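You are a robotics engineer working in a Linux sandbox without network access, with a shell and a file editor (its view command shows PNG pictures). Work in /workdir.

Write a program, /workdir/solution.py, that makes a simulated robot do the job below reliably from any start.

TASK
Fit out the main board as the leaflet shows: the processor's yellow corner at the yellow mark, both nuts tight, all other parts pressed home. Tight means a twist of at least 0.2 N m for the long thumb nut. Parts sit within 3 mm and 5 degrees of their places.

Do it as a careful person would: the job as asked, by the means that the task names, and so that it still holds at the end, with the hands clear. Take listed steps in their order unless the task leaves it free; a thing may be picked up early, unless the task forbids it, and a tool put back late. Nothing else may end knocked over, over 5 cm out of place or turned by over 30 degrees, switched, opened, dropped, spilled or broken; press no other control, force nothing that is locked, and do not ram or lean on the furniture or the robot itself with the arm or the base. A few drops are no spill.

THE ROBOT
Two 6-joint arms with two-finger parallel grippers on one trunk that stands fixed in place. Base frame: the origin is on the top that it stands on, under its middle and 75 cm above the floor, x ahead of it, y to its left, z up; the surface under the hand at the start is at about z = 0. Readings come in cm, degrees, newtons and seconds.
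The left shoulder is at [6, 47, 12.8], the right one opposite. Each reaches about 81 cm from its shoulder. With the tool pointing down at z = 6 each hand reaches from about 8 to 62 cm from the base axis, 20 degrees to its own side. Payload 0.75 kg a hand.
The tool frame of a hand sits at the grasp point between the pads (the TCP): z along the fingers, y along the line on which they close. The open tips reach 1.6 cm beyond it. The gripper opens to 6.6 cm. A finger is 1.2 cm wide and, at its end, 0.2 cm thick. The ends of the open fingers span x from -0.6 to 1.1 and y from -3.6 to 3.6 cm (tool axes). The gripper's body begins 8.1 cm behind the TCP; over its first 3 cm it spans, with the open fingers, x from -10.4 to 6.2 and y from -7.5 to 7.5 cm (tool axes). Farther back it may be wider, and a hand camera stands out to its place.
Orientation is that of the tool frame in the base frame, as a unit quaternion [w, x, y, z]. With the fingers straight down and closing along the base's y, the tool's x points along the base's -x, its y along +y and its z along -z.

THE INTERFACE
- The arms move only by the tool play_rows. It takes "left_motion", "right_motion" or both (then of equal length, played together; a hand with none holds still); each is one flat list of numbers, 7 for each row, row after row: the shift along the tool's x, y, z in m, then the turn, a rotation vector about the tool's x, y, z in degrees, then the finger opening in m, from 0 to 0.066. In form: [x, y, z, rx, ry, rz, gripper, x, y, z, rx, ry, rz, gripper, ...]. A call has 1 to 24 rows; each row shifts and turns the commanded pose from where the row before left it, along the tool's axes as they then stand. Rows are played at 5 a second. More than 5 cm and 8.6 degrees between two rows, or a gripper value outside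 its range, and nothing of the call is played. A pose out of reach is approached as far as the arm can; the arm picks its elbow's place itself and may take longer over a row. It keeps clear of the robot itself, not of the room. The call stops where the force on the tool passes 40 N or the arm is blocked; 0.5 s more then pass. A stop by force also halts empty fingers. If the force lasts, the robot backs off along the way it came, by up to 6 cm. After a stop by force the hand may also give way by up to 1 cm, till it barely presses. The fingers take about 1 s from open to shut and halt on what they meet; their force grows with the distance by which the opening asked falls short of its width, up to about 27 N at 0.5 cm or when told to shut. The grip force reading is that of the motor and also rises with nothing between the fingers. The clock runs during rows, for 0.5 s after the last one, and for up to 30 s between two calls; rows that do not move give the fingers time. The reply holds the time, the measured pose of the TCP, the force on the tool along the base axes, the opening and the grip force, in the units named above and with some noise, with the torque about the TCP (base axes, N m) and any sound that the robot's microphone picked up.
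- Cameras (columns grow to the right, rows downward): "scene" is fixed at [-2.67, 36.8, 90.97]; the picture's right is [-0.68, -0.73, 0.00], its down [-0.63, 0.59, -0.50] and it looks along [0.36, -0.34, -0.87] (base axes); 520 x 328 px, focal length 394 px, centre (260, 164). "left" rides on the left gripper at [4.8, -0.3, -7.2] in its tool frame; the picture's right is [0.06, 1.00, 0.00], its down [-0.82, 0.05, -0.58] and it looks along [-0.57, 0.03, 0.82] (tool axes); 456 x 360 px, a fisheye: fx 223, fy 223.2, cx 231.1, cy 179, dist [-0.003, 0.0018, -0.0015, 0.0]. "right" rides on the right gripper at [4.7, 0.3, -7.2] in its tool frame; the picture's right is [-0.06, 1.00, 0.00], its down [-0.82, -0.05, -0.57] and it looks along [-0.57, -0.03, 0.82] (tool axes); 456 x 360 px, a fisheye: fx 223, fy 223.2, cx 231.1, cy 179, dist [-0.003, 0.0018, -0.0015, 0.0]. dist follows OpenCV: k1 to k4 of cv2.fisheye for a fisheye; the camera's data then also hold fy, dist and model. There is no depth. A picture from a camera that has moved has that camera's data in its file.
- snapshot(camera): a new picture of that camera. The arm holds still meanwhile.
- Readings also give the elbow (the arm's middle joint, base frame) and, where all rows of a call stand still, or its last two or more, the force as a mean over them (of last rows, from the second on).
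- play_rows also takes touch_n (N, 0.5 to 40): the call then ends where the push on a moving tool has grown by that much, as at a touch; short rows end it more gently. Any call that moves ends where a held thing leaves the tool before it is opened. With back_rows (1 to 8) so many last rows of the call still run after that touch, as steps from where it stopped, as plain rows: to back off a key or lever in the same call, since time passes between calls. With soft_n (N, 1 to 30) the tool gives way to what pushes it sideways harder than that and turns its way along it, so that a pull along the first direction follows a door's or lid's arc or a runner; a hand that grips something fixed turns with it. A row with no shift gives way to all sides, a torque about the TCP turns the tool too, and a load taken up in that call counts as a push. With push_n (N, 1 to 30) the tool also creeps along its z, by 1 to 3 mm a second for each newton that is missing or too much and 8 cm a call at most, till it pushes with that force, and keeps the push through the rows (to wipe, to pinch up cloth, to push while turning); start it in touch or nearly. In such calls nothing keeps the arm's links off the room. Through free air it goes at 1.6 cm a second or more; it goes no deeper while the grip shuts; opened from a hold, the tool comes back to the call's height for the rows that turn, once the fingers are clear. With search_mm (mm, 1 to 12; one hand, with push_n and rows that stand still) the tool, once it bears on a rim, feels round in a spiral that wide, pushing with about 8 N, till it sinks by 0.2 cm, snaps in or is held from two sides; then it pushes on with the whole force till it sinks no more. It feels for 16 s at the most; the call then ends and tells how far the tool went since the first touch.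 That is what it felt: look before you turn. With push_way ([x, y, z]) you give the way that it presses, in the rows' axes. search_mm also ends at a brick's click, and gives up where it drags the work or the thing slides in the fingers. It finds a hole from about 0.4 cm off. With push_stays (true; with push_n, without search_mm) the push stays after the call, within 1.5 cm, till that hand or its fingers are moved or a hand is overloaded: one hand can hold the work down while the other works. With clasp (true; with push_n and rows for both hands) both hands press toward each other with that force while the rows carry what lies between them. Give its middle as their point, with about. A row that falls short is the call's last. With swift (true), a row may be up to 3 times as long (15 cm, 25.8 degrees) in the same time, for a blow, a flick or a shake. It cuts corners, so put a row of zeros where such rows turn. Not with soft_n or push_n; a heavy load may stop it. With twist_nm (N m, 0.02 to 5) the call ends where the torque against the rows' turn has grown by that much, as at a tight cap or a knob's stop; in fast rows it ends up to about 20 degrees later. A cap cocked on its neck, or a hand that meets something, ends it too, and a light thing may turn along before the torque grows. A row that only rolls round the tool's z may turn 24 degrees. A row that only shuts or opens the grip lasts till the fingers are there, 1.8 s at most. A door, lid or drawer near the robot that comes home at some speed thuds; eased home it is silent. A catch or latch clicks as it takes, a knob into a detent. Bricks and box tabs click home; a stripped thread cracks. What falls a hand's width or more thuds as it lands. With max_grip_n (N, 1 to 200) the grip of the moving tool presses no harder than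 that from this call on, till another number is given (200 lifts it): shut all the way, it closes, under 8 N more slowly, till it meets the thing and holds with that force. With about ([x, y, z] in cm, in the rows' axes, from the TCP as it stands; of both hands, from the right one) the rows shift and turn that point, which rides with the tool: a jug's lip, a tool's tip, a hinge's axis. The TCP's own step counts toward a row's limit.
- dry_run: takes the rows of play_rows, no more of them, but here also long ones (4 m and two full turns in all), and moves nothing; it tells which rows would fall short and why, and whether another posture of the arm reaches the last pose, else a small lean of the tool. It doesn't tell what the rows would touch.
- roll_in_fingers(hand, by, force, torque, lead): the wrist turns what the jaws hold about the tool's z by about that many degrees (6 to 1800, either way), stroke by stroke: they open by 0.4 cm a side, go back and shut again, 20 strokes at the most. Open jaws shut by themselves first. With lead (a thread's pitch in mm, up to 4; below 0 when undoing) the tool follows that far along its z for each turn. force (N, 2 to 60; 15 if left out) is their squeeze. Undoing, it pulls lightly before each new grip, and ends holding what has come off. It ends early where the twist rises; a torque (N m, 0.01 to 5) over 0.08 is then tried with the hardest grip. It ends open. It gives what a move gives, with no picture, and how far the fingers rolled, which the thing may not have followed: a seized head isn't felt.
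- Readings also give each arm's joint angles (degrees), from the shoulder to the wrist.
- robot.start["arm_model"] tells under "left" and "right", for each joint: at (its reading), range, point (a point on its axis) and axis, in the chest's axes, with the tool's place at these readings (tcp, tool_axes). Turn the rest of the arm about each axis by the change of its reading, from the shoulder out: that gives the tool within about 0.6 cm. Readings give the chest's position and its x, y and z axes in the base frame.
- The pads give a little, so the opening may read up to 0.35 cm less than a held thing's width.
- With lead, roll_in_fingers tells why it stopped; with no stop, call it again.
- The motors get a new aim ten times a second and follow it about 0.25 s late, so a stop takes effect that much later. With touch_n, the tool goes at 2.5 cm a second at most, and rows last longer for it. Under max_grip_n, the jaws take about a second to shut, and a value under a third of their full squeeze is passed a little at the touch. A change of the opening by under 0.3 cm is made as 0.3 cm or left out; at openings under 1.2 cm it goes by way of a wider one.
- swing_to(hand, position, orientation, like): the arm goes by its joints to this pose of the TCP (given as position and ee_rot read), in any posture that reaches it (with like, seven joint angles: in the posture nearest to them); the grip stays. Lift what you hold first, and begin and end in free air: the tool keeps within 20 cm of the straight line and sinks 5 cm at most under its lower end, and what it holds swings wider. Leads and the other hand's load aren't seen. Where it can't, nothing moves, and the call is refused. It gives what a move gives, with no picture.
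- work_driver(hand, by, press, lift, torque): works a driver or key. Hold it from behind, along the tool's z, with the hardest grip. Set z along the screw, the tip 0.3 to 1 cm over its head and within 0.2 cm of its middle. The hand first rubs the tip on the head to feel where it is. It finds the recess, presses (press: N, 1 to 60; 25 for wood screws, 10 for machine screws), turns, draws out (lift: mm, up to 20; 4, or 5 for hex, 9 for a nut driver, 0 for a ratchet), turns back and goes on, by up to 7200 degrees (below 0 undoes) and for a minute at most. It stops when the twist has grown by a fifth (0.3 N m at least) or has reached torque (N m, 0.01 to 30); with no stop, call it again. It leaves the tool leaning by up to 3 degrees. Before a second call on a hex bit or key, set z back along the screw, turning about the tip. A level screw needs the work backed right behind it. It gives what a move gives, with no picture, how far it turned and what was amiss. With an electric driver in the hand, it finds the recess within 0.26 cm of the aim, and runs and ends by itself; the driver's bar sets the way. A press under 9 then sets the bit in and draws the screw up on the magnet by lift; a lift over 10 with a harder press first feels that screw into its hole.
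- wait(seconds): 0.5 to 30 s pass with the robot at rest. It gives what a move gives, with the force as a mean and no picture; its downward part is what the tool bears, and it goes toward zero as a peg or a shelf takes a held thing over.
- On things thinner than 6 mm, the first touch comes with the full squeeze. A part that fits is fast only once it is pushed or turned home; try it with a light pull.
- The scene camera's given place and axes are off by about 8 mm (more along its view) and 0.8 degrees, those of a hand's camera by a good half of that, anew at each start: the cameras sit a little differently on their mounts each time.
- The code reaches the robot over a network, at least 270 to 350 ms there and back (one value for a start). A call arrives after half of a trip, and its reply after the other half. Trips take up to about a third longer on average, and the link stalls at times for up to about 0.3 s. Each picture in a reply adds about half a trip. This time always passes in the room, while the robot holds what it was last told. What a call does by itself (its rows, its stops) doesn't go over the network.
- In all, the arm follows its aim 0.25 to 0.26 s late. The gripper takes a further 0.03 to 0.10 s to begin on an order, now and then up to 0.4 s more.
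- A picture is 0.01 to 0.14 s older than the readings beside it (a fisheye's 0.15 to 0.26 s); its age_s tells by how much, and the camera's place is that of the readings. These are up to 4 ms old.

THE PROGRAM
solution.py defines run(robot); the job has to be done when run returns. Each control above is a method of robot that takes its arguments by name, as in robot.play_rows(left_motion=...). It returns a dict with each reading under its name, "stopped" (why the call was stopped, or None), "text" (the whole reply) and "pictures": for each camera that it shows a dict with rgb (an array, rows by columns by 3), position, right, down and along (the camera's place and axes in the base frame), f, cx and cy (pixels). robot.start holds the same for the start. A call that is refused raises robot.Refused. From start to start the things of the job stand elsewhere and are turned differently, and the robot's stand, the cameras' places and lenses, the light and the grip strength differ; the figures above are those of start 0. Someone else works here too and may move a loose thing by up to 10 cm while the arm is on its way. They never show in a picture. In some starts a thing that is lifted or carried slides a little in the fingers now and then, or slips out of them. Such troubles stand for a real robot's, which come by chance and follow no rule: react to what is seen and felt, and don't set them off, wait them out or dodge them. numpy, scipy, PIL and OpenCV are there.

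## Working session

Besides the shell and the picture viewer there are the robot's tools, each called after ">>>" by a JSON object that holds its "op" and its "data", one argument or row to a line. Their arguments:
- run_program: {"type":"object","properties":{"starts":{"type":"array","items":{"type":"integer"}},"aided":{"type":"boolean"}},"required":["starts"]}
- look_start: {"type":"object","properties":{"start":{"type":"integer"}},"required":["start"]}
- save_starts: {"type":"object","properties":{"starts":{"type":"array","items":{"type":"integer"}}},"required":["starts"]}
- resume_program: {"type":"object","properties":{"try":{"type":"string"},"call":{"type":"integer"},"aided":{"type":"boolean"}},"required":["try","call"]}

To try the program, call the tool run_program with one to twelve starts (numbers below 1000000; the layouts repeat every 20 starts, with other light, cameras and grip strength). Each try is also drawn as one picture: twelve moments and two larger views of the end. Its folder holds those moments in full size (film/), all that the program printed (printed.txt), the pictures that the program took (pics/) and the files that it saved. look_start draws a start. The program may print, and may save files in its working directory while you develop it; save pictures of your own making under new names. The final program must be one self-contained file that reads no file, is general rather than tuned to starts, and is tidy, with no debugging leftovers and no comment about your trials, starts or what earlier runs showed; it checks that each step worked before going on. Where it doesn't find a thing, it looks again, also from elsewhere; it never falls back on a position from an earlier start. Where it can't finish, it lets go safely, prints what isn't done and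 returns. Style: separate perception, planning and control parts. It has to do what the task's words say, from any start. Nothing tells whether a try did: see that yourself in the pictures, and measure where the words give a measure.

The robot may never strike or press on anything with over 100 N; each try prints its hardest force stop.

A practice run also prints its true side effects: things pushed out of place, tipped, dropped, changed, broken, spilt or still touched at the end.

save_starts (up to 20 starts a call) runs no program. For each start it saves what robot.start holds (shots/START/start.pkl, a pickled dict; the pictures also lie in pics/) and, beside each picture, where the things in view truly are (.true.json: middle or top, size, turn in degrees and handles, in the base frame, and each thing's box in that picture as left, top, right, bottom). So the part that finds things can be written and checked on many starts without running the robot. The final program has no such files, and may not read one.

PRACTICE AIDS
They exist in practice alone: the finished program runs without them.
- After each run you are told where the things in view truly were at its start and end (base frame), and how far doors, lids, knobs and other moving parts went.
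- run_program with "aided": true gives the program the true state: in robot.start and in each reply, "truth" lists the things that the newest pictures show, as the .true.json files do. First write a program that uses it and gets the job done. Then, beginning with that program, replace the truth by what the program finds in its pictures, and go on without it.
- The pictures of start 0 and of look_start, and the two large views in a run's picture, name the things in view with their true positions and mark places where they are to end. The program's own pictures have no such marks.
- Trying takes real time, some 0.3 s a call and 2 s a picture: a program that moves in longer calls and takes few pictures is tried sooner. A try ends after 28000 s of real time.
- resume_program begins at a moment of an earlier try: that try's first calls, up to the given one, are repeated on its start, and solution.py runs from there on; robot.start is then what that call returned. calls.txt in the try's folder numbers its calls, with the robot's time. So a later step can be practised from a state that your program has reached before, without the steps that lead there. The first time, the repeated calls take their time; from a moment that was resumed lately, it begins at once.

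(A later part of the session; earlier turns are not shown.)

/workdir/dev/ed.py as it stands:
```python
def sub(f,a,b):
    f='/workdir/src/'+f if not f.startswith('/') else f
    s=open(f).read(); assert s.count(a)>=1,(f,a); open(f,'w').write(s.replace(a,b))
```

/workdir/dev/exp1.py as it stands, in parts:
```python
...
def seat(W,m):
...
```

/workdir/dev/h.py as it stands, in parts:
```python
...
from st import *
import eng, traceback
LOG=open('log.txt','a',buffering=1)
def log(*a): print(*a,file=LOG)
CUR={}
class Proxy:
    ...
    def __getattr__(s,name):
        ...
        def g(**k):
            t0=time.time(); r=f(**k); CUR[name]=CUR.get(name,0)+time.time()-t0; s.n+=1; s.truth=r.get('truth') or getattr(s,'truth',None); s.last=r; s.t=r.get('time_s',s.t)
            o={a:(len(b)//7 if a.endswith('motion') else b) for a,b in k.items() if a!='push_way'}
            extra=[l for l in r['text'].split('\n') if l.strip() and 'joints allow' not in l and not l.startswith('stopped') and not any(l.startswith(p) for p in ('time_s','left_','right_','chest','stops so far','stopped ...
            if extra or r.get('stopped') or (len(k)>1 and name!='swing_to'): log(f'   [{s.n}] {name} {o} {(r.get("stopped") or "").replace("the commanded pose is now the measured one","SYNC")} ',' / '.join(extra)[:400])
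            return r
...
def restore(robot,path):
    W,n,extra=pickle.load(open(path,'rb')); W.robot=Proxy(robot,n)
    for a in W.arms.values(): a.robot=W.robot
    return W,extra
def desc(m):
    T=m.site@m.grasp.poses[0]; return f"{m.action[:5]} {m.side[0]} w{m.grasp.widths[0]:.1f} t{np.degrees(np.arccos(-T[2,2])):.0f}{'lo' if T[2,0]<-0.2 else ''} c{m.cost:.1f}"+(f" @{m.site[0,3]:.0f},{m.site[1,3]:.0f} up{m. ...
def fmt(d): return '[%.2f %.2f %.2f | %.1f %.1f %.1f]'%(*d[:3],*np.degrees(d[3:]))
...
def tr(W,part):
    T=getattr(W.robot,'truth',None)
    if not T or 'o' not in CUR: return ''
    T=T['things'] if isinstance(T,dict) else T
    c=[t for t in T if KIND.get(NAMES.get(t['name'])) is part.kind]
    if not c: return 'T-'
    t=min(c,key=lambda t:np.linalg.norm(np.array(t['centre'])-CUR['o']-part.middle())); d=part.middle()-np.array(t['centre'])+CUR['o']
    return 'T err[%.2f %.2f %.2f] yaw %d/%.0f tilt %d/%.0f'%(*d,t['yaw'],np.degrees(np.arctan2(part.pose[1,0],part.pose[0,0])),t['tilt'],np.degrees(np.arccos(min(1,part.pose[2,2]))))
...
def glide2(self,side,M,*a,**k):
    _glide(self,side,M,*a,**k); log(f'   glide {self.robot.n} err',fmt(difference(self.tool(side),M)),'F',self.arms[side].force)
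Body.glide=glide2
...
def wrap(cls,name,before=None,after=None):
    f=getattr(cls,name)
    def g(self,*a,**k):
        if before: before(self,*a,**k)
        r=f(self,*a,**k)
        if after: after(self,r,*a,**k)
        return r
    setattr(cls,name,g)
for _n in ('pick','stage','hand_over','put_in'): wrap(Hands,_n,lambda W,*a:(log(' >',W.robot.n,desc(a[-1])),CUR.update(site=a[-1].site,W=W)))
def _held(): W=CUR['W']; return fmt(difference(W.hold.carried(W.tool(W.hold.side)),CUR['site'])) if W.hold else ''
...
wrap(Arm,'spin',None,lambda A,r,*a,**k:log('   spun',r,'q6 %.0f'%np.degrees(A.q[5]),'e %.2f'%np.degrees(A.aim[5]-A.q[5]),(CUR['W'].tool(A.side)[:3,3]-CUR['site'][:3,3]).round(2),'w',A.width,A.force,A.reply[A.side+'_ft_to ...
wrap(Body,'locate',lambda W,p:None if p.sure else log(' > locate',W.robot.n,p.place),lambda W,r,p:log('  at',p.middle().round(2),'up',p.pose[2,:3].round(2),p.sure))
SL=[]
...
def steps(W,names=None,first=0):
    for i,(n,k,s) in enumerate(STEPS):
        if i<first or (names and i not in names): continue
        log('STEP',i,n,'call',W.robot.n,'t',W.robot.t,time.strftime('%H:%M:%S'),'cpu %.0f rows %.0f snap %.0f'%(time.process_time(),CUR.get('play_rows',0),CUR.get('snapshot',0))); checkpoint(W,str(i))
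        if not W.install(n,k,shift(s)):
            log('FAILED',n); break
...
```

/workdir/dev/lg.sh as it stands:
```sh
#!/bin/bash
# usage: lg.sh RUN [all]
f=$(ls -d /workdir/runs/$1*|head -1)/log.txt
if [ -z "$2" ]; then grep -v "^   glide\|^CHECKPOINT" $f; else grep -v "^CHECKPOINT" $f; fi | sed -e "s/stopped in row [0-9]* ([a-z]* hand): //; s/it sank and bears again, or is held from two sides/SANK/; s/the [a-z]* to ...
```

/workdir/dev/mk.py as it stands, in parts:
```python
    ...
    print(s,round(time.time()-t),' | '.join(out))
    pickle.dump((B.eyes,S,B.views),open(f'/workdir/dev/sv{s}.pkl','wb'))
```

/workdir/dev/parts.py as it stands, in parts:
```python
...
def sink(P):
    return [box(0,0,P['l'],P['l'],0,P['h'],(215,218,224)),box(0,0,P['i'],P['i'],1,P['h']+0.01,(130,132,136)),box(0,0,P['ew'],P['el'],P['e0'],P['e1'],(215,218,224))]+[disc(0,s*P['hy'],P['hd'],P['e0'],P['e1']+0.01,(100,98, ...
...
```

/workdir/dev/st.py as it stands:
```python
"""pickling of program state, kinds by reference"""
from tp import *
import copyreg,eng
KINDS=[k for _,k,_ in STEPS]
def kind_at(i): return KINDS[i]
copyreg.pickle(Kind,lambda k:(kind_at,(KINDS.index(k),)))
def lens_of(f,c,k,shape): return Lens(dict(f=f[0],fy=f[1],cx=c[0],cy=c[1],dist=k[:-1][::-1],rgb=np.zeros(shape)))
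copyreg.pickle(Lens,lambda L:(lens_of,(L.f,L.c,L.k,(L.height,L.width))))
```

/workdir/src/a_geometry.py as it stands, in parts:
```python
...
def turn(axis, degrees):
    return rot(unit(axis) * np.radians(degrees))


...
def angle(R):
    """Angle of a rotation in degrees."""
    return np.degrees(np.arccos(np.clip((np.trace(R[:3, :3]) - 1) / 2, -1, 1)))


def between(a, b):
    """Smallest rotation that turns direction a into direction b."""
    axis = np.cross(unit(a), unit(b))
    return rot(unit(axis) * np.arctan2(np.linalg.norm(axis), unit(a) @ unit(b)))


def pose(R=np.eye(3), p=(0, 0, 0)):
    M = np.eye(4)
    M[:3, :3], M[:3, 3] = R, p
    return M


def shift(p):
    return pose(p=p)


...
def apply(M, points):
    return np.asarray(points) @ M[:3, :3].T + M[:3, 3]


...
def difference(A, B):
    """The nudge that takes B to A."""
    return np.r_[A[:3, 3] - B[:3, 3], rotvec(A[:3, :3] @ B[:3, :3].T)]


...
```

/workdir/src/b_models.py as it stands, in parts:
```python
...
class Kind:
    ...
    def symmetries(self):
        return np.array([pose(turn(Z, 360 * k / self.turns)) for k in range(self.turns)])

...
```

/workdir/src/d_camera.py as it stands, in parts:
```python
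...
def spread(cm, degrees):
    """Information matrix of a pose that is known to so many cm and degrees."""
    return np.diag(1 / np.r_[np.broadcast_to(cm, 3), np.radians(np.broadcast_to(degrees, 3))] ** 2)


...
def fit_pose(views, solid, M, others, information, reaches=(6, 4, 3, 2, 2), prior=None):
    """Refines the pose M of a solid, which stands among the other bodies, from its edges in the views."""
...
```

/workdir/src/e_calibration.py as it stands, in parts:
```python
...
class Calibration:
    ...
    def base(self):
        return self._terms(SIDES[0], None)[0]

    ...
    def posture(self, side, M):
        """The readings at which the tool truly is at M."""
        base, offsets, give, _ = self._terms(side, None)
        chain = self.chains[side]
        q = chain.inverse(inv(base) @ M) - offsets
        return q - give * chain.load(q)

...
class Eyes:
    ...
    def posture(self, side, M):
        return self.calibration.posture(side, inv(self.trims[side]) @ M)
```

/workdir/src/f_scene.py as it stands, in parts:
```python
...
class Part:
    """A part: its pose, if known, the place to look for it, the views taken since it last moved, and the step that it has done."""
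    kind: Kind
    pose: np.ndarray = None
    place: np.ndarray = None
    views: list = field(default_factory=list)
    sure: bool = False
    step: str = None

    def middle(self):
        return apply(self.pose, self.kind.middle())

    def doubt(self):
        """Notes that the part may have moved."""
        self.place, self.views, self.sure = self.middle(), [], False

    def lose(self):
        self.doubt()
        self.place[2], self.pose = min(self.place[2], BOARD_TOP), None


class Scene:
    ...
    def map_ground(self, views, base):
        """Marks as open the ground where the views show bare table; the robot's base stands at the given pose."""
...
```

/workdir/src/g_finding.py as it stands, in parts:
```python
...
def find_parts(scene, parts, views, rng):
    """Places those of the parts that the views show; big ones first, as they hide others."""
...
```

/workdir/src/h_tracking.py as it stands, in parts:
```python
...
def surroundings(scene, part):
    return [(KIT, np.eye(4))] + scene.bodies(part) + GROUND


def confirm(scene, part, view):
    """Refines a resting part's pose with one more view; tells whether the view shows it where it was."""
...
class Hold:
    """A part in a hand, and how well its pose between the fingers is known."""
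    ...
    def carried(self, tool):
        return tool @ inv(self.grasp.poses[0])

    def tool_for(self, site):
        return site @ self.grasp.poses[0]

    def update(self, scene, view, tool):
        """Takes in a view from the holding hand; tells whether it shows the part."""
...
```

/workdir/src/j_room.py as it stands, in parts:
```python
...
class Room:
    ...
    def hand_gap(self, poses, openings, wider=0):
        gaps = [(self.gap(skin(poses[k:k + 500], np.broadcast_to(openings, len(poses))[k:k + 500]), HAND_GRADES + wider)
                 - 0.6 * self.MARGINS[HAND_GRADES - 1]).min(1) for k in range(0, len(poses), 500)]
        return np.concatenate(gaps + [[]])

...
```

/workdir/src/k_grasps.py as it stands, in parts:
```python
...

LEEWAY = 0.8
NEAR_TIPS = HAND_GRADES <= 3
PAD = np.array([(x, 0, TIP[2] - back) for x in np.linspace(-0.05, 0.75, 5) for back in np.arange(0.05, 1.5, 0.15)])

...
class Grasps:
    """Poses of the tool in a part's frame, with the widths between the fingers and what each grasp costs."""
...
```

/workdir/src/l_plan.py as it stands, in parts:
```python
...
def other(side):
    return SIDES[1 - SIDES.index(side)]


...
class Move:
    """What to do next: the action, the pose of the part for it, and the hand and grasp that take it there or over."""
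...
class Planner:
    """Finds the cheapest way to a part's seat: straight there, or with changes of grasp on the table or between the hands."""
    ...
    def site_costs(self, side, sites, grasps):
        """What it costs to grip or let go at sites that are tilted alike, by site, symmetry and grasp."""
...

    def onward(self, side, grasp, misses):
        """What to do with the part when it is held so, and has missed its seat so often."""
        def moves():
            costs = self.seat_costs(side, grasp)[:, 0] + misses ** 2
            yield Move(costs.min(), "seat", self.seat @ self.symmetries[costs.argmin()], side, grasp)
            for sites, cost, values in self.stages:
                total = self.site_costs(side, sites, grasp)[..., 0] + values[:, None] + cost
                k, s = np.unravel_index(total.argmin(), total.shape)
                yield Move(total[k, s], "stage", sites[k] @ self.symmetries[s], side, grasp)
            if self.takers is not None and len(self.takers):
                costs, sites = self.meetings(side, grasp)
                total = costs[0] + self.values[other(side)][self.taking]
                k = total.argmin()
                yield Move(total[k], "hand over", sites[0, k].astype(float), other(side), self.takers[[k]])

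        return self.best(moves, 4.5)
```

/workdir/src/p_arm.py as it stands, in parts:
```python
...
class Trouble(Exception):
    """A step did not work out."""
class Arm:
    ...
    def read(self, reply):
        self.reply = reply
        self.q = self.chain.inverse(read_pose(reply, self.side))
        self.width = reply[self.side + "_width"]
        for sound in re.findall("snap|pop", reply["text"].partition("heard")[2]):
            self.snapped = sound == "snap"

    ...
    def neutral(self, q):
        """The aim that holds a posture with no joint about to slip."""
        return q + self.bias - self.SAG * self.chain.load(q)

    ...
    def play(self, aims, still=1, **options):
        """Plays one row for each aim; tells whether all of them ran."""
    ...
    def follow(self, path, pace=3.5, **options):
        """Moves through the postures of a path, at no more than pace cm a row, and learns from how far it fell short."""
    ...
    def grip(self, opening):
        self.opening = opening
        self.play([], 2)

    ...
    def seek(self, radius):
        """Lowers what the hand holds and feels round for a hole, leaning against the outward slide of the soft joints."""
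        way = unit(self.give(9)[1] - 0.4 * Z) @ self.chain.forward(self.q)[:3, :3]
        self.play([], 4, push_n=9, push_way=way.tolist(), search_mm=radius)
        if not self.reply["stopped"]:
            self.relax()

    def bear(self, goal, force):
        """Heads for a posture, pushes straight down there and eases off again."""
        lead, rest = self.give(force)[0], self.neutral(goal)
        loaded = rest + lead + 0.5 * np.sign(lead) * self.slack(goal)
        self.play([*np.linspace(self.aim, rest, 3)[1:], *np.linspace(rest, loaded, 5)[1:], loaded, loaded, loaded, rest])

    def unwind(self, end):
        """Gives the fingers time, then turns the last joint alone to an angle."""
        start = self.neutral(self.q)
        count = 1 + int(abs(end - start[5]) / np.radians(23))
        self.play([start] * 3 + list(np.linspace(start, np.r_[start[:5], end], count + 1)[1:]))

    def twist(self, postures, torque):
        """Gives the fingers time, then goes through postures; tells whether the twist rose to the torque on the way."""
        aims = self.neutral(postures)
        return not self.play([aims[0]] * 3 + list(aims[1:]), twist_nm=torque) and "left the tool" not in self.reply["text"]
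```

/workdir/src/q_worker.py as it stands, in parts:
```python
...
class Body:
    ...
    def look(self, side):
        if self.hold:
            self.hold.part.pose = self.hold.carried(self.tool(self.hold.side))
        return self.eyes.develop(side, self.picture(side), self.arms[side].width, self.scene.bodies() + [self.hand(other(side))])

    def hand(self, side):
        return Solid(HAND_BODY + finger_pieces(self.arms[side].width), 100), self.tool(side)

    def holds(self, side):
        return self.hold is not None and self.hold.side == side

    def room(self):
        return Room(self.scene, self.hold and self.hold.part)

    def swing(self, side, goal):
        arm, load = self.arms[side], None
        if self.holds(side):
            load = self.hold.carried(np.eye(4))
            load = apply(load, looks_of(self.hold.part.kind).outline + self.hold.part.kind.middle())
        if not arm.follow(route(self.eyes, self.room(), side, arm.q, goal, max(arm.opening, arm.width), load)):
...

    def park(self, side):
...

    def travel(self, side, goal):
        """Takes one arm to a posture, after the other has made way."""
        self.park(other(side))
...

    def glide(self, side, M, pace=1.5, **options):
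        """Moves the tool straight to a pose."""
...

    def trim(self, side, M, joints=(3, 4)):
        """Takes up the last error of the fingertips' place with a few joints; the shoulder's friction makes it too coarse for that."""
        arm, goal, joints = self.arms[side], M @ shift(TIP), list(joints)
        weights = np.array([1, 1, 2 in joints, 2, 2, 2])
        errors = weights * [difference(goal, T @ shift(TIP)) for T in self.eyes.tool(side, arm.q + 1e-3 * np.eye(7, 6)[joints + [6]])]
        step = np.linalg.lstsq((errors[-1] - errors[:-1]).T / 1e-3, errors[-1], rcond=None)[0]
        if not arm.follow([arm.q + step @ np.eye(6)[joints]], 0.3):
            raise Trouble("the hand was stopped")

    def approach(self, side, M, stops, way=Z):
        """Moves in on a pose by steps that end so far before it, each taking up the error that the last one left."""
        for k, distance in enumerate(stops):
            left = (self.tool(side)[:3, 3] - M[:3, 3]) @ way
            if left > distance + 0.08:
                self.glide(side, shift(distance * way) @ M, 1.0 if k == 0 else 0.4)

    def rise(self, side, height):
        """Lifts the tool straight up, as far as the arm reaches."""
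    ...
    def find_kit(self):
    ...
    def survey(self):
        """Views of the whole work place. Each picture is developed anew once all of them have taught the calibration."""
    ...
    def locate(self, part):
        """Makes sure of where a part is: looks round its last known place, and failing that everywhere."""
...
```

```bash
cd /workdir; cat > src/r_skills.py <<'E'
# ======================================================================================
# Control: handling the parts
# ======================================================================================

HOVER = 3.0


class Hands(Body):
    """Takes parts up, sets them down and hands them over."""

    def close_on(self, side, part, grasp):
        arm, tool = self.arms[side], self.tool(side)
        arm.grip(0.0)
        if not -0.45 < arm.width - grasp.widths[0] < 0.25:
            arm.grip(grasp.openings()[0])
            raise Trouble("the fingers did not meet the part as they should")
        return Hold(side, part, grasp, tool)

    def still_holds(self):
        hold = self.hold
        return self.arms[hold.side].width > max(hold.grasp.widths[0] - 0.6, 0.25)

    def see_held(self):
        hold = self.hold
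        if not self.still_holds():
            raise Trouble("the part has left the fingers")
        view = self.look(hold.side)
        return hold.update(self.scene, view, self.tool(hold.side))

    def see_resting(self, side, part):
        """Checks with a new picture that a part is where it is thought to be."""
        view = self.look(side)
        if not confirm(self.scene, part, view):
            part.lose()
            part.views = [view]
            raise Trouble("the part is not where it should be")

    def pick(self, part, move):
        side, grasp = move.side, move.grasp
        part.pose = move.site
        target = part.pose @ grasp.poses[0]
        openings = np.minimum(grasp.widths[0] + np.array([1.8, 1.3, LEEWAY]), WIDEST)
        fits = self.room().hand_gap(np.array([target] * 3), openings, 1) > 0
        self.arms[side].opening = openings[fits.argmax() if fits.any() else -1]
        self.travel(side, self.eyes.posture(side, shift(HOVER * Z) @ target))
        self.see_resting(side, part)
        if np.linalg.norm((part.pose - move.site)[:3] @ grasp.poses[0] @ [*TIP, 1]) > 0.35 or angle(inv(part.pose) @ move.site) > 8:
            return
        part.doubt()
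        self.approach(side, part.pose @ grasp.poses[0], (1.3, 0.45, 0, 0))
        self.hold, part.fast = self.close_on(side, part, grasp), False
        self.rise(side, HOVER)
        self.see_held()

    def release(self):
        hold, self.hold = self.hold, None
        hold.part.pose = hold.carried(self.tool(hold.side))
        hold.part.doubt()
        self.arms[hold.side].grip(hold.grasp.openings()[0])

    def hover_over(self, site, height):
        hold = self.hold
        self.travel(hold.side, self.eyes.posture(hold.side, shift(height * Z) @ hold.tool_for(site)))
        self.see_held()

    def stage(self, site):
        hold = self.hold
        self.hover_over(site, 2.2)
        self.approach(hold.side, hold.tool_for(site), (0.8, 0.25, -0.1))
        self.release()
        self.rise(hold.side, HOVER)
        self.see_resting(hold.side, hold.part)

    def hand_over(self, move):
        hold, taker, grasp = self.hold, move.side, move.grasp
        part, giver = hold.part, hold.side
        self.travel(giver, self.eyes.posture(giver, hold.tool_for(move.site)))
        self.see_held()
        target = part.pose @ grasp.poses[0]
        back = -target[:3, 2]
        self.arms[taker].opening = min(grasp.widths[0] + 1.2, WIDEST)
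        self.swing(taker, self.eyes.posture(taker, shift(7 * back) @ target))
        self.approach(taker, target, (3.5,), back)
        view = self.look(taker)
        fit = fit_pose([view], part.kind.solid, part.pose, surroundings(self.scene, part) + [self.hand(giver)], spread(0.15, 1.5))
        part.pose = fit.pose if fit.support > 0.4 else part.pose
        self.approach(taker, part.pose @ grasp.poses[0], (1.5, 0.5, 0), back)
        try:
            self.hold = self.close_on(taker, part, grasp)
            self.arms[giver].grip(hold.grasp.openings()[0])
        finally:
            empty = other(self.hold.side)
            self.glide(empty, self.tool(empty) @ shift(-6 * Z))
        self.see_held()

    def recover(self):
        """Brings the hands into free air and settles what they hold."""
        hold = self.hold
        if hold and not self.still_holds():
            hold.part.pose = hold.carried(self.tool(hold.side))
            hold.part.lose()
            self.hold = None
        for side, arm in self.arms.items():
            if not self.holds(side) and arm.opening < arm.width - 0.3:
                arm.grip(min(arm.width + LEEWAY, WIDEST))
            if self.room().hand_gap(self.tool(side)[None], arm.width, 2)[0] < 1 or self.holds(side):
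                self.rise(side, 2.0)
        if self.hold:
            self.see_held()
E
cat > src/s_fitting.py <<'E'
# ======================================================================================
# Control: putting the parts in
# ======================================================================================

NUT_GRIP, NUT_OPENING, TIGHT = 2.75, 3.3, 0.25


class Fitter(Hands):
    """Lays, presses and screws parts into their seats."""

    def offset(self, site):
        """Where the held part's foot is, counted from its seat."""
        return self.hold.carried(self.tool(self.hold.side))[:3, 3] - site[:3, 3]

    def line_up(self, site, height):
        """Lowers the held part till its foot is centred at a height over its seat."""
        hold = self.hold
        self.approach(hold.side, hold.tool_for(site), (height + 0.5, height))
        for _ in range(3):
            if np.linalg.norm(self.offset(site)[:2]) > 0.05:
                self.trim(hold.side, hold.grasp.poses[0], site)

    def lay_in(self, site):
        """Lowers a loose-fitting part between its guides, as far as the fingers can go."""
        hold = self.hold
        lifts = np.arange(0.05, 0.4, 0.05)
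        tools = np.array([shift(lift * Z) @ hold.tool_for(site) for lift in lifts])
        lowest = lifts[np.argmax(np.r_[self.room().hand_gap(tools[:-1], hold.grasp.widths[0]), 0] >= 0)]
        self.line_up(site, hold.part.kind.entry + 0.2)
        self.approach(hold.side, hold.tool_for(site), (lowest - 0.05,))

    def feel_in(self, site):
        """Feels the held part into its socket, and pushes it on till it snaps home."""
        hold = self.hold
        kind, arm = hold.part.kind, self.arms[hold.side]
        arm.snapped = False
        self.line_up(site, kind.entry + 0.2)
        arm.seek(3)
        if not arm.snapped:
            self.see_held()
            if self.offset(site)[2] > kind.entry - 0.2 or np.linalg.norm(self.offset(site)[:2]) > 0.3:
                hold.misses += 1
                raise Trouble("the part did not find its socket")
        for force in kind.forces:
            if not arm.snapped:
                arm.bear(self.eyes.posture(hold.side, hold.tool_for(site)), force)
        hold.part.fast = arm.snapped

    def put_in(self, site):
        hold = self.hold
        side, part = hold.side, hold.part
        self.hover_over(site, part.kind.entry + 1.5)
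        if part.kind is PROCESSOR:
            self.lay_in(site)
        else:
            self.feel_in(site)
        if part.kind is NUT:
            self.glide(side, hold.tool_for(shift(self.offset(site) * Z) @ site), 0.4)
            self.screw_on(side, part, site)
        else:
            self.release()
        self.rise(side, HOVER)
        self.see_resting(side, part)

    def fasten(self, part, move):
        """Screws or presses home a part that stands loose in its socket."""
        side, arm, target = move.side, self.arms[move.side], move.site @ move.grasp.poses[0]
        arm.opening = NUT_OPENING if part.kind is NUT else 0.0
        self.travel(side, self.eyes.posture(side, shift(HOVER * Z) @ target))
        self.see_resting(side, part)
        part.doubt()
        if part.kind is NUT:
            self.approach(side, target, (2.0, 1.0, 0.3))
            self.screw_on(side, part, move.site)
        else:
            arm.snapped, height = False, part.pose[2, 3] - move.site[2, 3]
            self.approach(side, target, (height + 0.7, height + 0.15))
            self.trim(side, shift(-TIP), target @ shift(TIP))
            for force in part.kind.forces + (part.kind.forces[-1] + 6,):
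                if not arm.snapped:
                    arm.bear(self.eyes.posture(side, target), force)
            part.fast = arm.snapped
        self.rise(side, HOVER)
        self.see_resting(side, part)

    def straddle(self, side, site):
        """Sets the open fingers round the nut's head, with their tips just above the heat sink."""
        for _ in range(6):
            tips = self.tool(side) @ shift(TIP)
            goal = pose(between(tips[:3, 2], -Z) @ tips[:3, :3], site[:3, 3] + NUT_GRIP * Z)
            error = difference(tips, goal)
            if np.linalg.norm(error[:2]) > 0.5:
                self.rise(side, 2.0)
                self.approach(side, goal @ shift(-TIP), (1.6, 0.6))
            elif abs(error[2]) > 0.5 or np.linalg.norm(error[3:]) > 0.035:
                self.glide(side, goal @ shift(-TIP), 0.4)
            elif abs(error[2]) > 0.2:
                self.trim(side, shift(-TIP), goal, (2, 3, 4))
            else:
                return

    def orbit(self, side, site, end):
        """Postures that turn the last joint to an angle, while the wrist keeps the middle of the fingertips over the site."""
        def tips(postures):
            return (self.eyes.tool(side, postures) @ [*TIP, 1])[..., :2]

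        q = self.arms[side].q
        postures = np.linspace(q, np.r_[q[:5], end], 2 + int(abs(end - q[5]) / 0.14))
        postures[:, 3:5] += (site[:2, 3] - tips(postures)) @ np.linalg.inv((tips(q + 1e-3 * np.eye(6)[3:5]) - tips(q)) / 1e-3)
        return postures

    def screw_on(self, side, part, site):
        """Turns a nut, which the hand holds or straddles, stroke by stroke till it is tight."""
        arm = self.arms[side]
        part.pose = site
        part.doubt()
        for _ in range(12):
            if not self.hold:
                arm.twist(self.orbit(side, site, arm.chain.low[5] + 0.15), TIGHT)
                self.straddle(side, site)
            self.hold, arm.opening = None, 0.0
            part.fast = arm.twist(self.orbit(side, site, arm.chain.high[5] - 0.15), TIGHT)
            arm.opening = NUT_OPENING
            if part.fast or arm.reply["stopped"]:
                arm.play([arm.neutral(arm.q)], 2)
                if part.fast:
                    return
                self.straddle(side, site)
E
cat > src/t_job.py <<'E'
# ======================================================================================
# The job
# ======================================================================================


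def is_near(part, seat, aside, above):
    """Whether a part stands the right way round and no farther than that from its seat."""
    offset = part.middle() - apply(seat, part.kind.middle())
    return np.linalg.norm(offset[:2]) < aside and offset[2] < above and \
        any(angle(inv(seat @ S) @ part.pose) < 12 for S in part.kind.symmetries())


def is_home(part, seat):
    if part.kind in (PROCESSOR, SINK):
        return is_near(part, seat, 0.2, 0.2)
    return part.fast and is_near(part, seat, 0.45, 0.4)


class Job(Fitter):
    """Works through the leaflet."""

    SETBACKS = 12

    def explore(self):
        self.find_kit()
        views = self.survey()
        self.scene.map_ground(views, self.eyes.calibration.base())
        find_parts(self.scene, self.scene.parts, views, self.rng)

    def bring_home(self, part, seat, setbacks):
        planner, pressed = None, False
        for _ in range(12):
            hold = self.hold
            if not hold:
                self.locate(part)
                if is_home(part, seat):
                    return
            planner = planner or Planner(self.eyes, self.scene, part, seat, lambda n: self.rng.uniform(0, 0.4 * setbacks, n))
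            if hold:
                move = planner.onward(hold.side, hold.grasp, hold.misses)
            elif is_near(part, seat, 0.3, part.kind.entry) and (part.kind is NUT or (part.kind.forces and not pressed)):
                move, pressed = planner.fasten(), True
            else:
                move = planner.pick(part.pose)
            if move is None:
                raise Trouble("there is no way to its seat")
            if move.action == "pick":
                self.pick(part, move)
            elif move.action == "stage":
                self.stage(move.site)
            elif move.action == "hand over":
                self.hand_over(move)
            elif move.action == "seat":
                self.put_in(move.site)
                pressed = False
            else:
                self.fasten(part, move)
        raise Trouble("the part does not get nearer to its seat")

    def install(self, name, kind, seat):
        """Does one step, trying again after a setback; tells whether it is done."""
        part = min((p for p in self.scene.parts if p.kind is kind and p.step is None), key=lambda p: (p.pose is None, not p.sure))
        for setbacks in range(self.SETBACKS):
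            try:
                if setbacks:
                    self.recover()
                self.bring_home(part, seat, setbacks)
                part.pose, part.step = seat, name
                return True
            except Trouble as trouble:
                print(f"{name}: {trouble}")
        return False
E
python - <<'E'
import sys; sys.path.insert(0,'/workdir/dev')
from ed import sub
s=open('/workdir/src/q_worker.py').read()
a=s.index('    def trim('); b=s.index('    def approach(')
s=s[:a]+'''    def trim(self, side, grip, goal, joints=(3, 4)):
        """Takes up the last error of a frame, in which the tool has the pose grip, with the wrist and perhaps the elbow.

        The wrist alone corrects only sideways; the shoulder's friction makes it too coarse for such steps."""
        arm, joints = self.arms[side], list(joints)
        weights = np.array([1, 1, 2 in joints, 2, 2, 2])
        errors = weights * [difference(goal, M @ inv(grip)) for M in self.eyes.tool(side, arm.q + 1e-3 * np.eye(7, 6)[joints + [6]])]
        step = np.linalg.lstsq((errors[-1] - errors[:-1]).T / 1e-3, errors[-1], rcond=None)[0]
        if not arm.follow([arm.q + step @ np.eye(6)[joints]], 0.3):
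            raise Trouble("the hand was stopped")

'''+s[b:]
open('/workdir/src/q_worker.py','w').write(s)
sub('f_scene.py','''    sure: bool = False
''','''    sure: bool = False
    fast: bool = False
''')
sub('f_scene.py','''the views taken since it last moved, and the step that it has done."""''','''the views taken since it last moved,
    whether its pose is beyond doubt, whether it has been snapped or screwed home, and the step that it has done."""''')
sub('l_plan.py','''    def onward(self,''','''    def fasten(self):
        """How to reach the part in its seat: round a nut's head, or with the shut fingertips on the top of any other."""
        nut, poses = self.kind is NUT, []
        for yaw, lean in itertools.product(range(0, 360, 15), (0,) if nut else (0, -15, 15, -30, 30)):
            R = turn(Z, yaw) @ DOWN @ turn(Y, lean)
            lowest = TIP - 0.5 * np.sign(R[2, 0].round(3)) * X
            poses.append(pose(R, (NUT_GRIP if nut else self.kind.solid.high[2]) * Z - R @ lowest))
        touches = Grasps(np.array(poses), np.full(len(poses), 2.4 * nut), np.zeros(len(poses)))
        costs = np.array([self.site_costs(side, [self.seat], touches)[0, 0] for side in SIDES])
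        s, t = np.unravel_index(costs.argmin(), costs.shape)
        return Move(costs[s, t], "fasten", self.seat, SIDES[s], touches[[t]]) if np.isfinite(costs[s, t]) else None

    def onward(self,''')
sub('s_fitting.py','NUT_GRIP, NUT_OPENING, TIGHT = 2.75, 3.3, 0.25','NUT_OPENING, TIGHT = 3.3, 0.25')
sub('k_grasps.py','LEEWAY = 0.8\n','LEEWAY = 0.8\nNUT_GRIP = 2.75\n')
h='/workdir/dev/h.py'
s=open(h).read(); a=s.index("for _n in ('pick'"); b=s.index("wrap(Body,'locate'")
s=s[:a]+'''for _n in ('onward','pick','fasten'): wrap(Planner,_n,None,lambda P,m,*a:(log(' >',CUR['W'].robot.n,desc(m) if m else 'NO MOVE'),CUR.update(site=m.site) if m else 0))
def _held(): W=CUR['W']; return fmt(difference(W.hold.carried(W.tool(W.hold.side)),CUR['site'])) if W.hold else ''
def _tip(A): return (apply(CUR['W'].tool(A.side),TIP)-CUR['site'][:3,3]).round(2)
wrap(Arm,'seek',lambda A,*a,**k:log('   seek from',_held()),lambda A,r,*a,**k:log('   sought to',_held(),A.snapped))
wrap(Arm,'bear',None,lambda A,r,g,f:log('   bore',f,'to',_held() or _tip(A),A.snapped))
wrap(Arm,'twist',None,lambda A,r,*a,**k:log('   twist',r,'q6 %.0f'%np.degrees(A.q[5]),_tip(A),'w',A.width,A.reply[A.side+'_ft_torque'][2],tr(CUR['W'],CUR['part'])))
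wrap(Body,'trim',None,lambda W,r,side,grip,goal,*a:log('   trim',W.robot.n,fmt(difference(W.tool(side)@inv(grip),goal))))
wrap(Job,'bring_home',lambda W,p,*a:CUR.update(part=p,W=W))
'''+s[b:]
s=s.replace("'F',self.arms[side].force","'F',self.arms[side].reply[side+'_force']")
s=s.replace("'cpu %.0f rows %.0f snap %.0f'%(time.process_time(),","'rss %d cpu %.0f rows %.0f snap %.0f'%(resource.getrusage(0).ru_maxrss/1024,time.process_time(),").replace("import eng, traceback","import eng, traceback, resource")
s=s.replace("if extra or r.get('stopped') or (len(k)>1 and name!='swing_to')","if extra or r.get('stopped') or 'push_n' in k")
open(h,'w').write(s)
sub('/workdir/dev/lg.sh','grep -v "^   glide','grep -v "^   trim\\|^   glide')
sub('p_arm.py','''    def unwind(self, end):
        """Gives the fingers time, then turns the last joint alone to an angle."""
        start = self.neutral(self.q)
        count = 1 + int(abs(end - start[5]) / np.radians(23))
        self.play([start] * 3 + list(np.linspace(start, np.r_[start[:5], end], count + 1)[1:]))

''','')
E
cat > solution.py <<'E'
import sys; sys.path.insert(0,'/workdir/dev')
from h import *
@guarded
def run(robot):
    W=Job(Proxy(robot)); CUR['W']=W; W.SETBACKS=5
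    W.explore(); steps(W)
    for s in SIDES: W.park(s)
    log('END',W.robot.n,W.robot.t,time.strftime('%H:%M:%S'),'rss %d cpu %.0f'%(resource.getrusage(0).ru_maxrss/1024,time.process_time()))
E
cat dev/tp.py dev/mk.py dev/tpl.py; cd dev; python -c "
import os; os.chdir('/tmp'); import sys; sys.path.insert(0,'/workdir/dev')
from h import *
print('ok',resource.getrusage(0).ru_maxrss/1024)"; free -m
```

```text
import sys,json,glob; sys.path.insert(0,'/workdir/dev')
from eng import *
NAMES={'processor':'processor','heat sink':'heat sink','processor fan':'fan','long thumb nut':'first nut','blue memory module':'first memory module','green network card':'green card','red sound card':'red card','chipset cooler':'chipset cooler','black beeper':'beeper','orange firmware module':'orange module','purple security module':'purple module','teal flash module':'teal module','yellow loopback plug':'first yellow plug','white loopback plug':'white plug'}
KIND={n:k for n,k,_ in STEPS}; NAME={}
for n,k,_ in STEPS: NAME.setdefault(k,n.replace('first ',''))
def truth(s):
    T={}
    for f in glob.glob(f'/workdir/shots/{s%20}/pics/*.true.json'):
        for t in json.load(open(f))['things']: T[(t['name'],tuple(t['centre']))]=t
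    dy=[t for t in T.values() if t['name']=='processor'][0]['centre'][1]+16.5; o=np.array([37.5,3+dy,0])
    return [(KIND[NAMES[t['name']]],np.array(t['centre'])-o,t) for t in T.values() if t['name'] in NAMES]
def surveys(): return sorted(glob.glob('/workdir/runs/00[89]*/survey.pkl'),key=lambda f:int(f.split('start')[1].split('/')[0]))
if __name__=='__main__':
  for f in surveys():
    s=int(f.split('start')[1].split('/')[0])
    if str(s) not in sys.argv[1:]: continue
    V,D=load_views(f); S=Scene(); S.map_ground(V); T=truth(s); kinds=list(NAME); rng=np.random.default_rng(0); t=time.time()
    P=likely_places(S,V,kinds,4); print(s,'places',round(time.time()-t,1)); B=[(KIT,np.eye(4))]+GROUND; H=cv2.erode(S.floor,np.ones((3,3)))
    for k in kinds:
        t=time.time(); out=[]
        for p in P[k]:
            g=sight(k,p,V,B,H,rng)
            if g is None: out.append('-'); continue
            m=apply(g.pose,k.middle()); d=min([np.linalg.norm(m-c) for kk,c,_ in T if kk is k]+[99])
            out.append(f"{'*' if d<1 else ''}({m[0]:.0f},{m[1]:.0f}) {g.colour:.2f} {g.edges:.2f}"+(f' d{d:.2f}' if d<1 else ''))
        print('  ',NAME[k][:10].ljust(10),' | '.join(out),round(time.time()-t,1))
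# survey states for offline tests
from st import *
from redo import replay
for f in surveys():
    s=int(f.split('start')[1].split('/')[0])
    if s==17 or str(s) not in sys.argv[1:]: continue
    B=replay(os.path.dirname(f),s); S=Scene(); S.map_ground(B.views,B.eyes.calibration.base()); t=time.time(); find_parts(S,B.views,np.random.default_rng(0)); T=truth(s); out=[]
    for p in S.parts:
        if p.pose is None: out.append(NAME[p.kind]+' MISSING'); continue
        m=p.middle(); g=p.sighting; d=min([np.linalg.norm(m-c) for kk,c,_ in T if kk is p.kind]+[99])
        if not g.sure() or 0.2<d<99: out.append(f"{NAME[p.kind][:8]} {g.colour:.2f} {g.edges:.2f} d{d:.2f}")
    print(s,round(time.time()-t),' | '.join(out))
    pickle.dump((B.eyes,S,B.views),open(f'/workdir/dev/sv{s}.pkl','wb'))
from st import *
def desc(m):
    T=m.site@m.grasp.poses[0]; return f"{m.action[:5]} {m.side[0]} w{m.grasp.widths[0]:.1f} t{np.degrees(np.arccos(-T[2,2])):.0f} c{m.cost:.1f}"+(f" @{m.site[0,3]:.0f},{m.site[1,3]:.0f} up{m.site[2,:3].round(1).tolist()}" if m.action=='stage' else '')
for s in sys.argv[1:]:
    E,S,V=pickle.load(open(f'sv{s}.pkl','rb')); print('START',s)
    for (n,k,seat),p in zip(STEPS,S.parts):
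        t=time.time(); out=[]; m0=p.middle(); up=p.pose[2,:3]
        P=Planner(E,S,p,shift(seat),np.zeros); m=P.pick(p.pose)
        for _ in range(8):
            if m is None: out.append('NONE'); break
            out.append(desc(m))
            if m.action=='seat': break
            m=P.pick(m.site) if m.action=='stage' else P.onward(m.side,m.grasp)
        p.pose=shift(seat); print(f'  {n[-13:]:13} ({m0[0]:.0f},{m0[1]:.0f}) z{up[2]:.1f} {time.time()-t:.0f}s',' > '.join(out))
ok 85.3203125
               total        used        free      shared  buff/cache   available
Mem:            3984         344        3593          13         268        3639
Swap:              0           0           0
```

```bash
cd /workdir; cp solution.py dev/full.py
cat > solution.py <<'E'
import sys; sys.path.insert(0,'/workdir/dev')
from h import *
@guarded
def run(robot):
    W,x=restore(robot,'/workdir/runs/019_start1/cp_screw.pkl'); CUR['W']=W; site=CUR['site']=x['site']; part=CUR['part']=W.hold.part
    for a in W.arms.values(): a.extra=np.zeros(6); a.way=np.zeros(6); a.snapped=False; a.bias=np.zeros(6)
    side=W.hold.side
    W.glide(side, W.hold.tool_for(shift(W.offset(site) * Z) @ site), 0.4)
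    W.screw_on(side,part,site); W.rise(side,3); W.see_resting(side,part); log(is_home(part,site),part.middle()); part.step='n'; part.pose=site
    steps(W,[11])
E
```

```text
(no output)
```

>>> {"op": "resume_program", "data": {
  "try": "019_start1",
  "call": 104,
  "aided": true
}}

```text
start 1: the program ran to its end; ended at 540 s after 80 calls; force stops 0; side effects: mb nut0 is still touched; picture: runs/021_start1/film.png
truly, at the start (base frame, cm): processor middle [33.6, -16.5, 1.9], turned -90.0 degrees; heat sink middle [49.2, -29.5, 2.3], turned 105.0 degrees; processor fan middle [37.5, -28.5, 1.6], turned -90.0 degrees; long thumb nut middle [41.1, -12.3, 1.8], turned 82.0 degrees; blue memory module middle [28.0, -22.0, 2.6], turned -90.0 degrees; long thumb nut middle [38.0, -17.3, 1.8], turned -148.0 degrees; blue memory module middle [23.4, -22.0, 2.6], turned -90.0 degrees; green network card middle [37.5, 34.5, 1.6], turned -168.0 degrees; red sound card middle [37.7, 24.8, 2.0], turned 88.0 degrees; chipset cooler middle [49.9, 25.9, 1.9], turned -124.0 degrees; black beeper middle [41.3, 18.5, 1.5], turned -23.0 degrees; orange firmware module middle [31.0, 30.4, 1.5], turned 153.0 degrees; purple security module middle [50.8, 31.8, 1.5], turned -177.0 degrees; teal flash module middle [55.0, 22.2, 0.7], turned 94.0 degrees; yellow loopback plug middle [21.2, 32.0, 1.4], turned 0.0 degrees; yellow loopback plug middle [21.5, 24.8, 1.4], turned -117.0 degrees
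truly, at the end (base frame, cm): heat sink middle [39.8, -1.5, 5.4], turned 90.0 degrees; processor fan middle [37.5, -28.5, 1.6], turned -90.0 degrees; long thumb nut middle [39.7, -6.5, 6.9], turned -101.0 degrees; blue memory module middle [28.0, -22.0, 2.6], turned -90.0 degrees; long thumb nut middle [39.7, 3.5, 6.3], turned -84.0 degrees; blue memory module middle [23.4, -22.0, 2.6], turned -90.0 degrees; green network card middle [37.5, 34.5, 1.6], turned -168.0 degrees; red sound card middle [37.7, 24.8, 2.0], turned 88.0 degrees; chipset cooler middle [49.9, 25.9, 1.9], turned -124.0 degrees; black beeper middle [41.3, 18.5, 1.5], turned -23.0 degrees; purple security module middle [50.8, 31.8, 1.5], turned -178.0 degrees; teal flash module middle [55.0, 22.2, 0.7], turned 94.0 degrees; yellow loopback plug middle [21.2, 32.0, 1.4], turned 0.0 degrees; yellow loopback plug middle [21.5, 24.8, 1.4], turned -117.0 degrees; bare main board middle [37.5, 3.0, 3.2], turned -90.0 degrees; main board kitting board middle [36.0, 3.0, 1.5], turned -90.0 degrees
```

```bash
cd /workdir; W=200 dev/lg.sh 021 all
```

```text
   glide 105 err [0.09 -0.09 -0.06 | -0.6 -0.3 0.2] F [-12.0, 16.1, -4.4]
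   twist False q6 166 [ 0.09 -0.08  2.12] w 2.06 0.01 T err[0.05 0.01 -0.59] yaw 140/-150 tilt 0/0
   twist False q6 -166 [ 0.06 -0.1   2.48] w 3.28 0.0 T err[0.05 0.01 -0.59] yaw 140/-150 tilt 0/0
   trim 109 [0.06 -0.04 0.37 | 0.7 0.7 0.1]
   trim 110 [0.01 0.02 0.39 | 0.9 0.8 -0.0]
   trim 111 [0.01 0.02 0.39 | 0.9 0.8 -0.0]
   trim 112 [0.07 -0.02 0.21 | 0.8 0.7 0.0]
   trim 113 [0.07 -0.01 0.19 | 0.8 0.7 0.0]
   twist False q6 166 [-0.14  0.12  2.86] w 2.24 0.07 T err[0.05 0.01 -0.49] yaw -176/-150 tilt 0/0
   twist False q6 -166 [ 0.08 -0.04  3.28] w 3.32 -0.02 T err[0.05 0.01 -0.49] yaw -176/-150 tilt 0/0
   glide 118 err [0.10 -0.08 -0.35 | 0.2 -0.0 -0.0] F [19.1, -23.4, 1.4]
   trim 119 [0.02 -0.10 0.28 | 0.1 0.3 0.1]
   trim 120 [-0.05 0.01 0.29 | 0.5 0.4 -0.1]
   trim 121 [-0.01 -0.01 0.28 | 0.5 0.4 -0.0]
   trim 122 [-0.01 -0.04 0.07 | 0.4 0.3 0.1]
   twist False q6 166 [-0.01  0.01  2.74] w 2.36 0.04 T err[0.05 0.01 -0.49] yaw -147/-150 tilt 0/0
   twist False q6 -166 [0.05 0.01 3.14] w 3.36 0.01 T err[0.05 0.01 -0.49] yaw -147/-150 tilt 0/0
   trim 127 [0.08 -0.03 0.19 | 0.7 0.2 0.0]
   twist False q6 166 [ 0.04 -0.03  2.87] w 2.32 0.05 T err[0.05 0.01 -0.39] yaw -121/-150 tilt 0/0
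   twist False q6 -166 [ 0.07 -0.09  3.15] w 3.32 -0.01 T err[0.05 0.01 -0.39] yaw -121/-150 tilt 0/0
   trim 132 [0.04 -0.00 -0.20 | 0.8 0.4 0.1]
   trim 133 [-0.01 0.05 0.31 | 1.0 0.6 -0.1]
   trim 134 [0.02 0.04 0.30 | 0.9 0.5 0.2]
   trim 135 [0.00 -0.04 0.01 | 0.7 0.6 -0.1]
   twist False q6 166 [-0.03  0.05  2.68] w 2.24 0.05 T err[0.05 0.01 -0.29] yaw -86/-150 tilt 0/0
   twist False q6 -166 [-0.04  0.03  2.87] w 3.32 -0.04 T err[0.05 0.01 -0.29] yaw -86/-150 tilt 0/0
   twist False q6 166 [-0.04  0.06  2.82] w 2.36 0.04 T err[0.05 0.01 -0.19] yaw -56/-150 tilt 0/0
   twist False q6 -166 [-0.06  0.14  2.74] w 3.36 -0.06 T err[0.05 0.01 -0.19] yaw -56/-150 tilt 0/0
   twist False q6 166 [-0.13  0.13  2.69] w 2.3 0.03 T err[0.05 0.01 -0.09] yaw -33/-150 tilt 0/0
   twist False q6 -166 [0.04 0.13 2.82] w 3.3 0.0 T err[0.05 0.01 -0.09] yaw -33/-150 tilt 0/0
   [148] {twist_nm: 0.25} the torque grew by the amount asked; SYNC  
   twist True q6 -104 [0.03 0.17 2.83] w 2.22 -0.22 T err[0.05 0.01 -0.09] yaw -84/-150 tilt 0/0
   glide 150 err [-0.01 0.01 0.34 | -0.2 0.1 1.2] F [-9.3, 11.4, -7.5]
  confirm True True  [0.01 0.06 -0.04 | 0.1 -0.1 -0.5] T err[0.06 0.07 -0.13] yaw -84/-150 tilt 0/0
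True [2.261 0.566 6.172]
STEP 11 second nut call 151 t 454.4 14:07:14 rss 134 cpu 1 rows 280 snap 2
  at [  3.64 -15.26   1.79] up [ 0.42 -0.89  0.18] True
 > 151 pick r w2.4 t35lo c3.1
  confirm True True  [-0.01 0.01 0.02 | -0.3 -1.5 -0.0] T err[0.02 0.05 0.01] yaw 82/-7 tilt 80/80
   glide 155 err [-0.02 0.12 0.25 | 0.0 0.1 -0.1] F [2.5, 0.7, 5.1]
   glide 156 err [-0.06 0.12 -0.01 | 0.1 0.1 0.1] F [2.3, 0.5, 5.4]
   glide 157 err [-0.06 0.07 -0.01 | 0.1 0.1 0.1] F [2.3, 0.7, 5.0]
   glide 159 err [0.05 0.05 0.12 | 0.1 0.1 -0.1] F [-0.6, 0.7, -9.9]
  held  0.74 n 44  [-0.15 0.02 -0.08 | 1.0 0.3 -0.9] w 2.24 T err[0.04 -0.04 0.01] yaw 93/-7 tilt 80/79
 > 160 stage r w2.4 t45 c2.6 @-1,-24 up[0.0, -0.0, 1.0]
  held  0.70 n 43  [0.08 -0.00 0.06 | 0.6 -0.1 -0.6] w 2.24 T err[0.07 -0.06 0.07] yaw -65/-149 tilt 0/0
   glide 163 err [-0.04 0.08 0.14 | 0.3 0.3 0.3] F [3.5, -0.7, 4.5]
   glide 164 err [0.02 0.07 0.03 | 0.4 0.2 -0.1] F [2.4, 0.7, 4.1]
   glide 165 err [-0.03 0.05 0.11 | 0.3 0.2 -0.1] F [2.0, -0.4, 5.5]
   glide 167 err [0.05 0.08 0.13 | 0.2 -0.2 0.4] F [-0.7, 0.5, -7.6]
  confirm True True  [0.02 0.05 -0.01 | -0.2 -0.1 2.3] T err[0.08 0.02 -0.04] yaw -66/-148 tilt 0/0
  at [ -1.02 -23.88   2.66] up [ 0. -0.  1.] True
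 > 168 pick r w2.4 t0 c0.3
  confirm True True  [-0.03 -0.01 0.00 | -0.0 0.2 -0.6] T err[0.06 0.01 -0.04] yaw -66/47 tilt 0/0
   glide 171 err [0.17 0.05 0.27 | 0.1 -0.3 0.1] F [1.6, 1.9, 5.6]
   glide 172 err [0.05 0.26 -0.01 | 0.6 -0.1 0.4] F [2.2, 1.3, 4.9]
   glide 173 err [-0.11 0.12 0.06 | 0.2 0.3 0.1] F [1.3, 2.2, 5.2]
   glide 175 err [0.06 0.20 0.02 | 0.4 -0.0 0.2] F [0.4, 0.5, -7.8]
  held  0.59 n 58  [0.01 0.00 -0.02 | 0.2 0.4 -0.6] w 2.38 T err[0.05 -0.02 -0.08] yaw -66/47 tilt 0/1
 > 176 seat r w2.4 t0 c0.1
  held  0.62 n 58  [0.06 0.01 -0.08 | 0.1 -0.4 -18.1] w 2.38 T err[0.03 0.01 0.00] yaw -83/48 tilt 1/0
   glide 179 err [0.06 0.13 0.15 | 0.4 0.0 -0.2] F [17.2, 19.7, 1.3]
   glide 180 err [-0.10 0.09 -0.16 | 0.1 0.1 0.4] F [-1.9, -1.7, 3.2]
   trim 181 [-0.07 0.02 1.12 | -0.1 0.1 0.7]
   trim 182 [-0.03 -0.00 1.14 | -0.2 0.1 1.0]
   seek from [-0.03 -0.00 1.14 | -0.2 0.1 1.0]
   [183] {push_n: 9, search_mm: 3} SANK; SYNC  went: [-0.03, 0.22, -0.98]
   sought to [0.08 0.29 -0.33 | 1.3 -1.6 0.9] False
  held False sup 0.17 n 70   w 2.16 T err[0.08 0.25 -0.98] yaw -101/31 tilt 0/2
!! 184 second nut: the part did not find its socket
FAILED second nut
```

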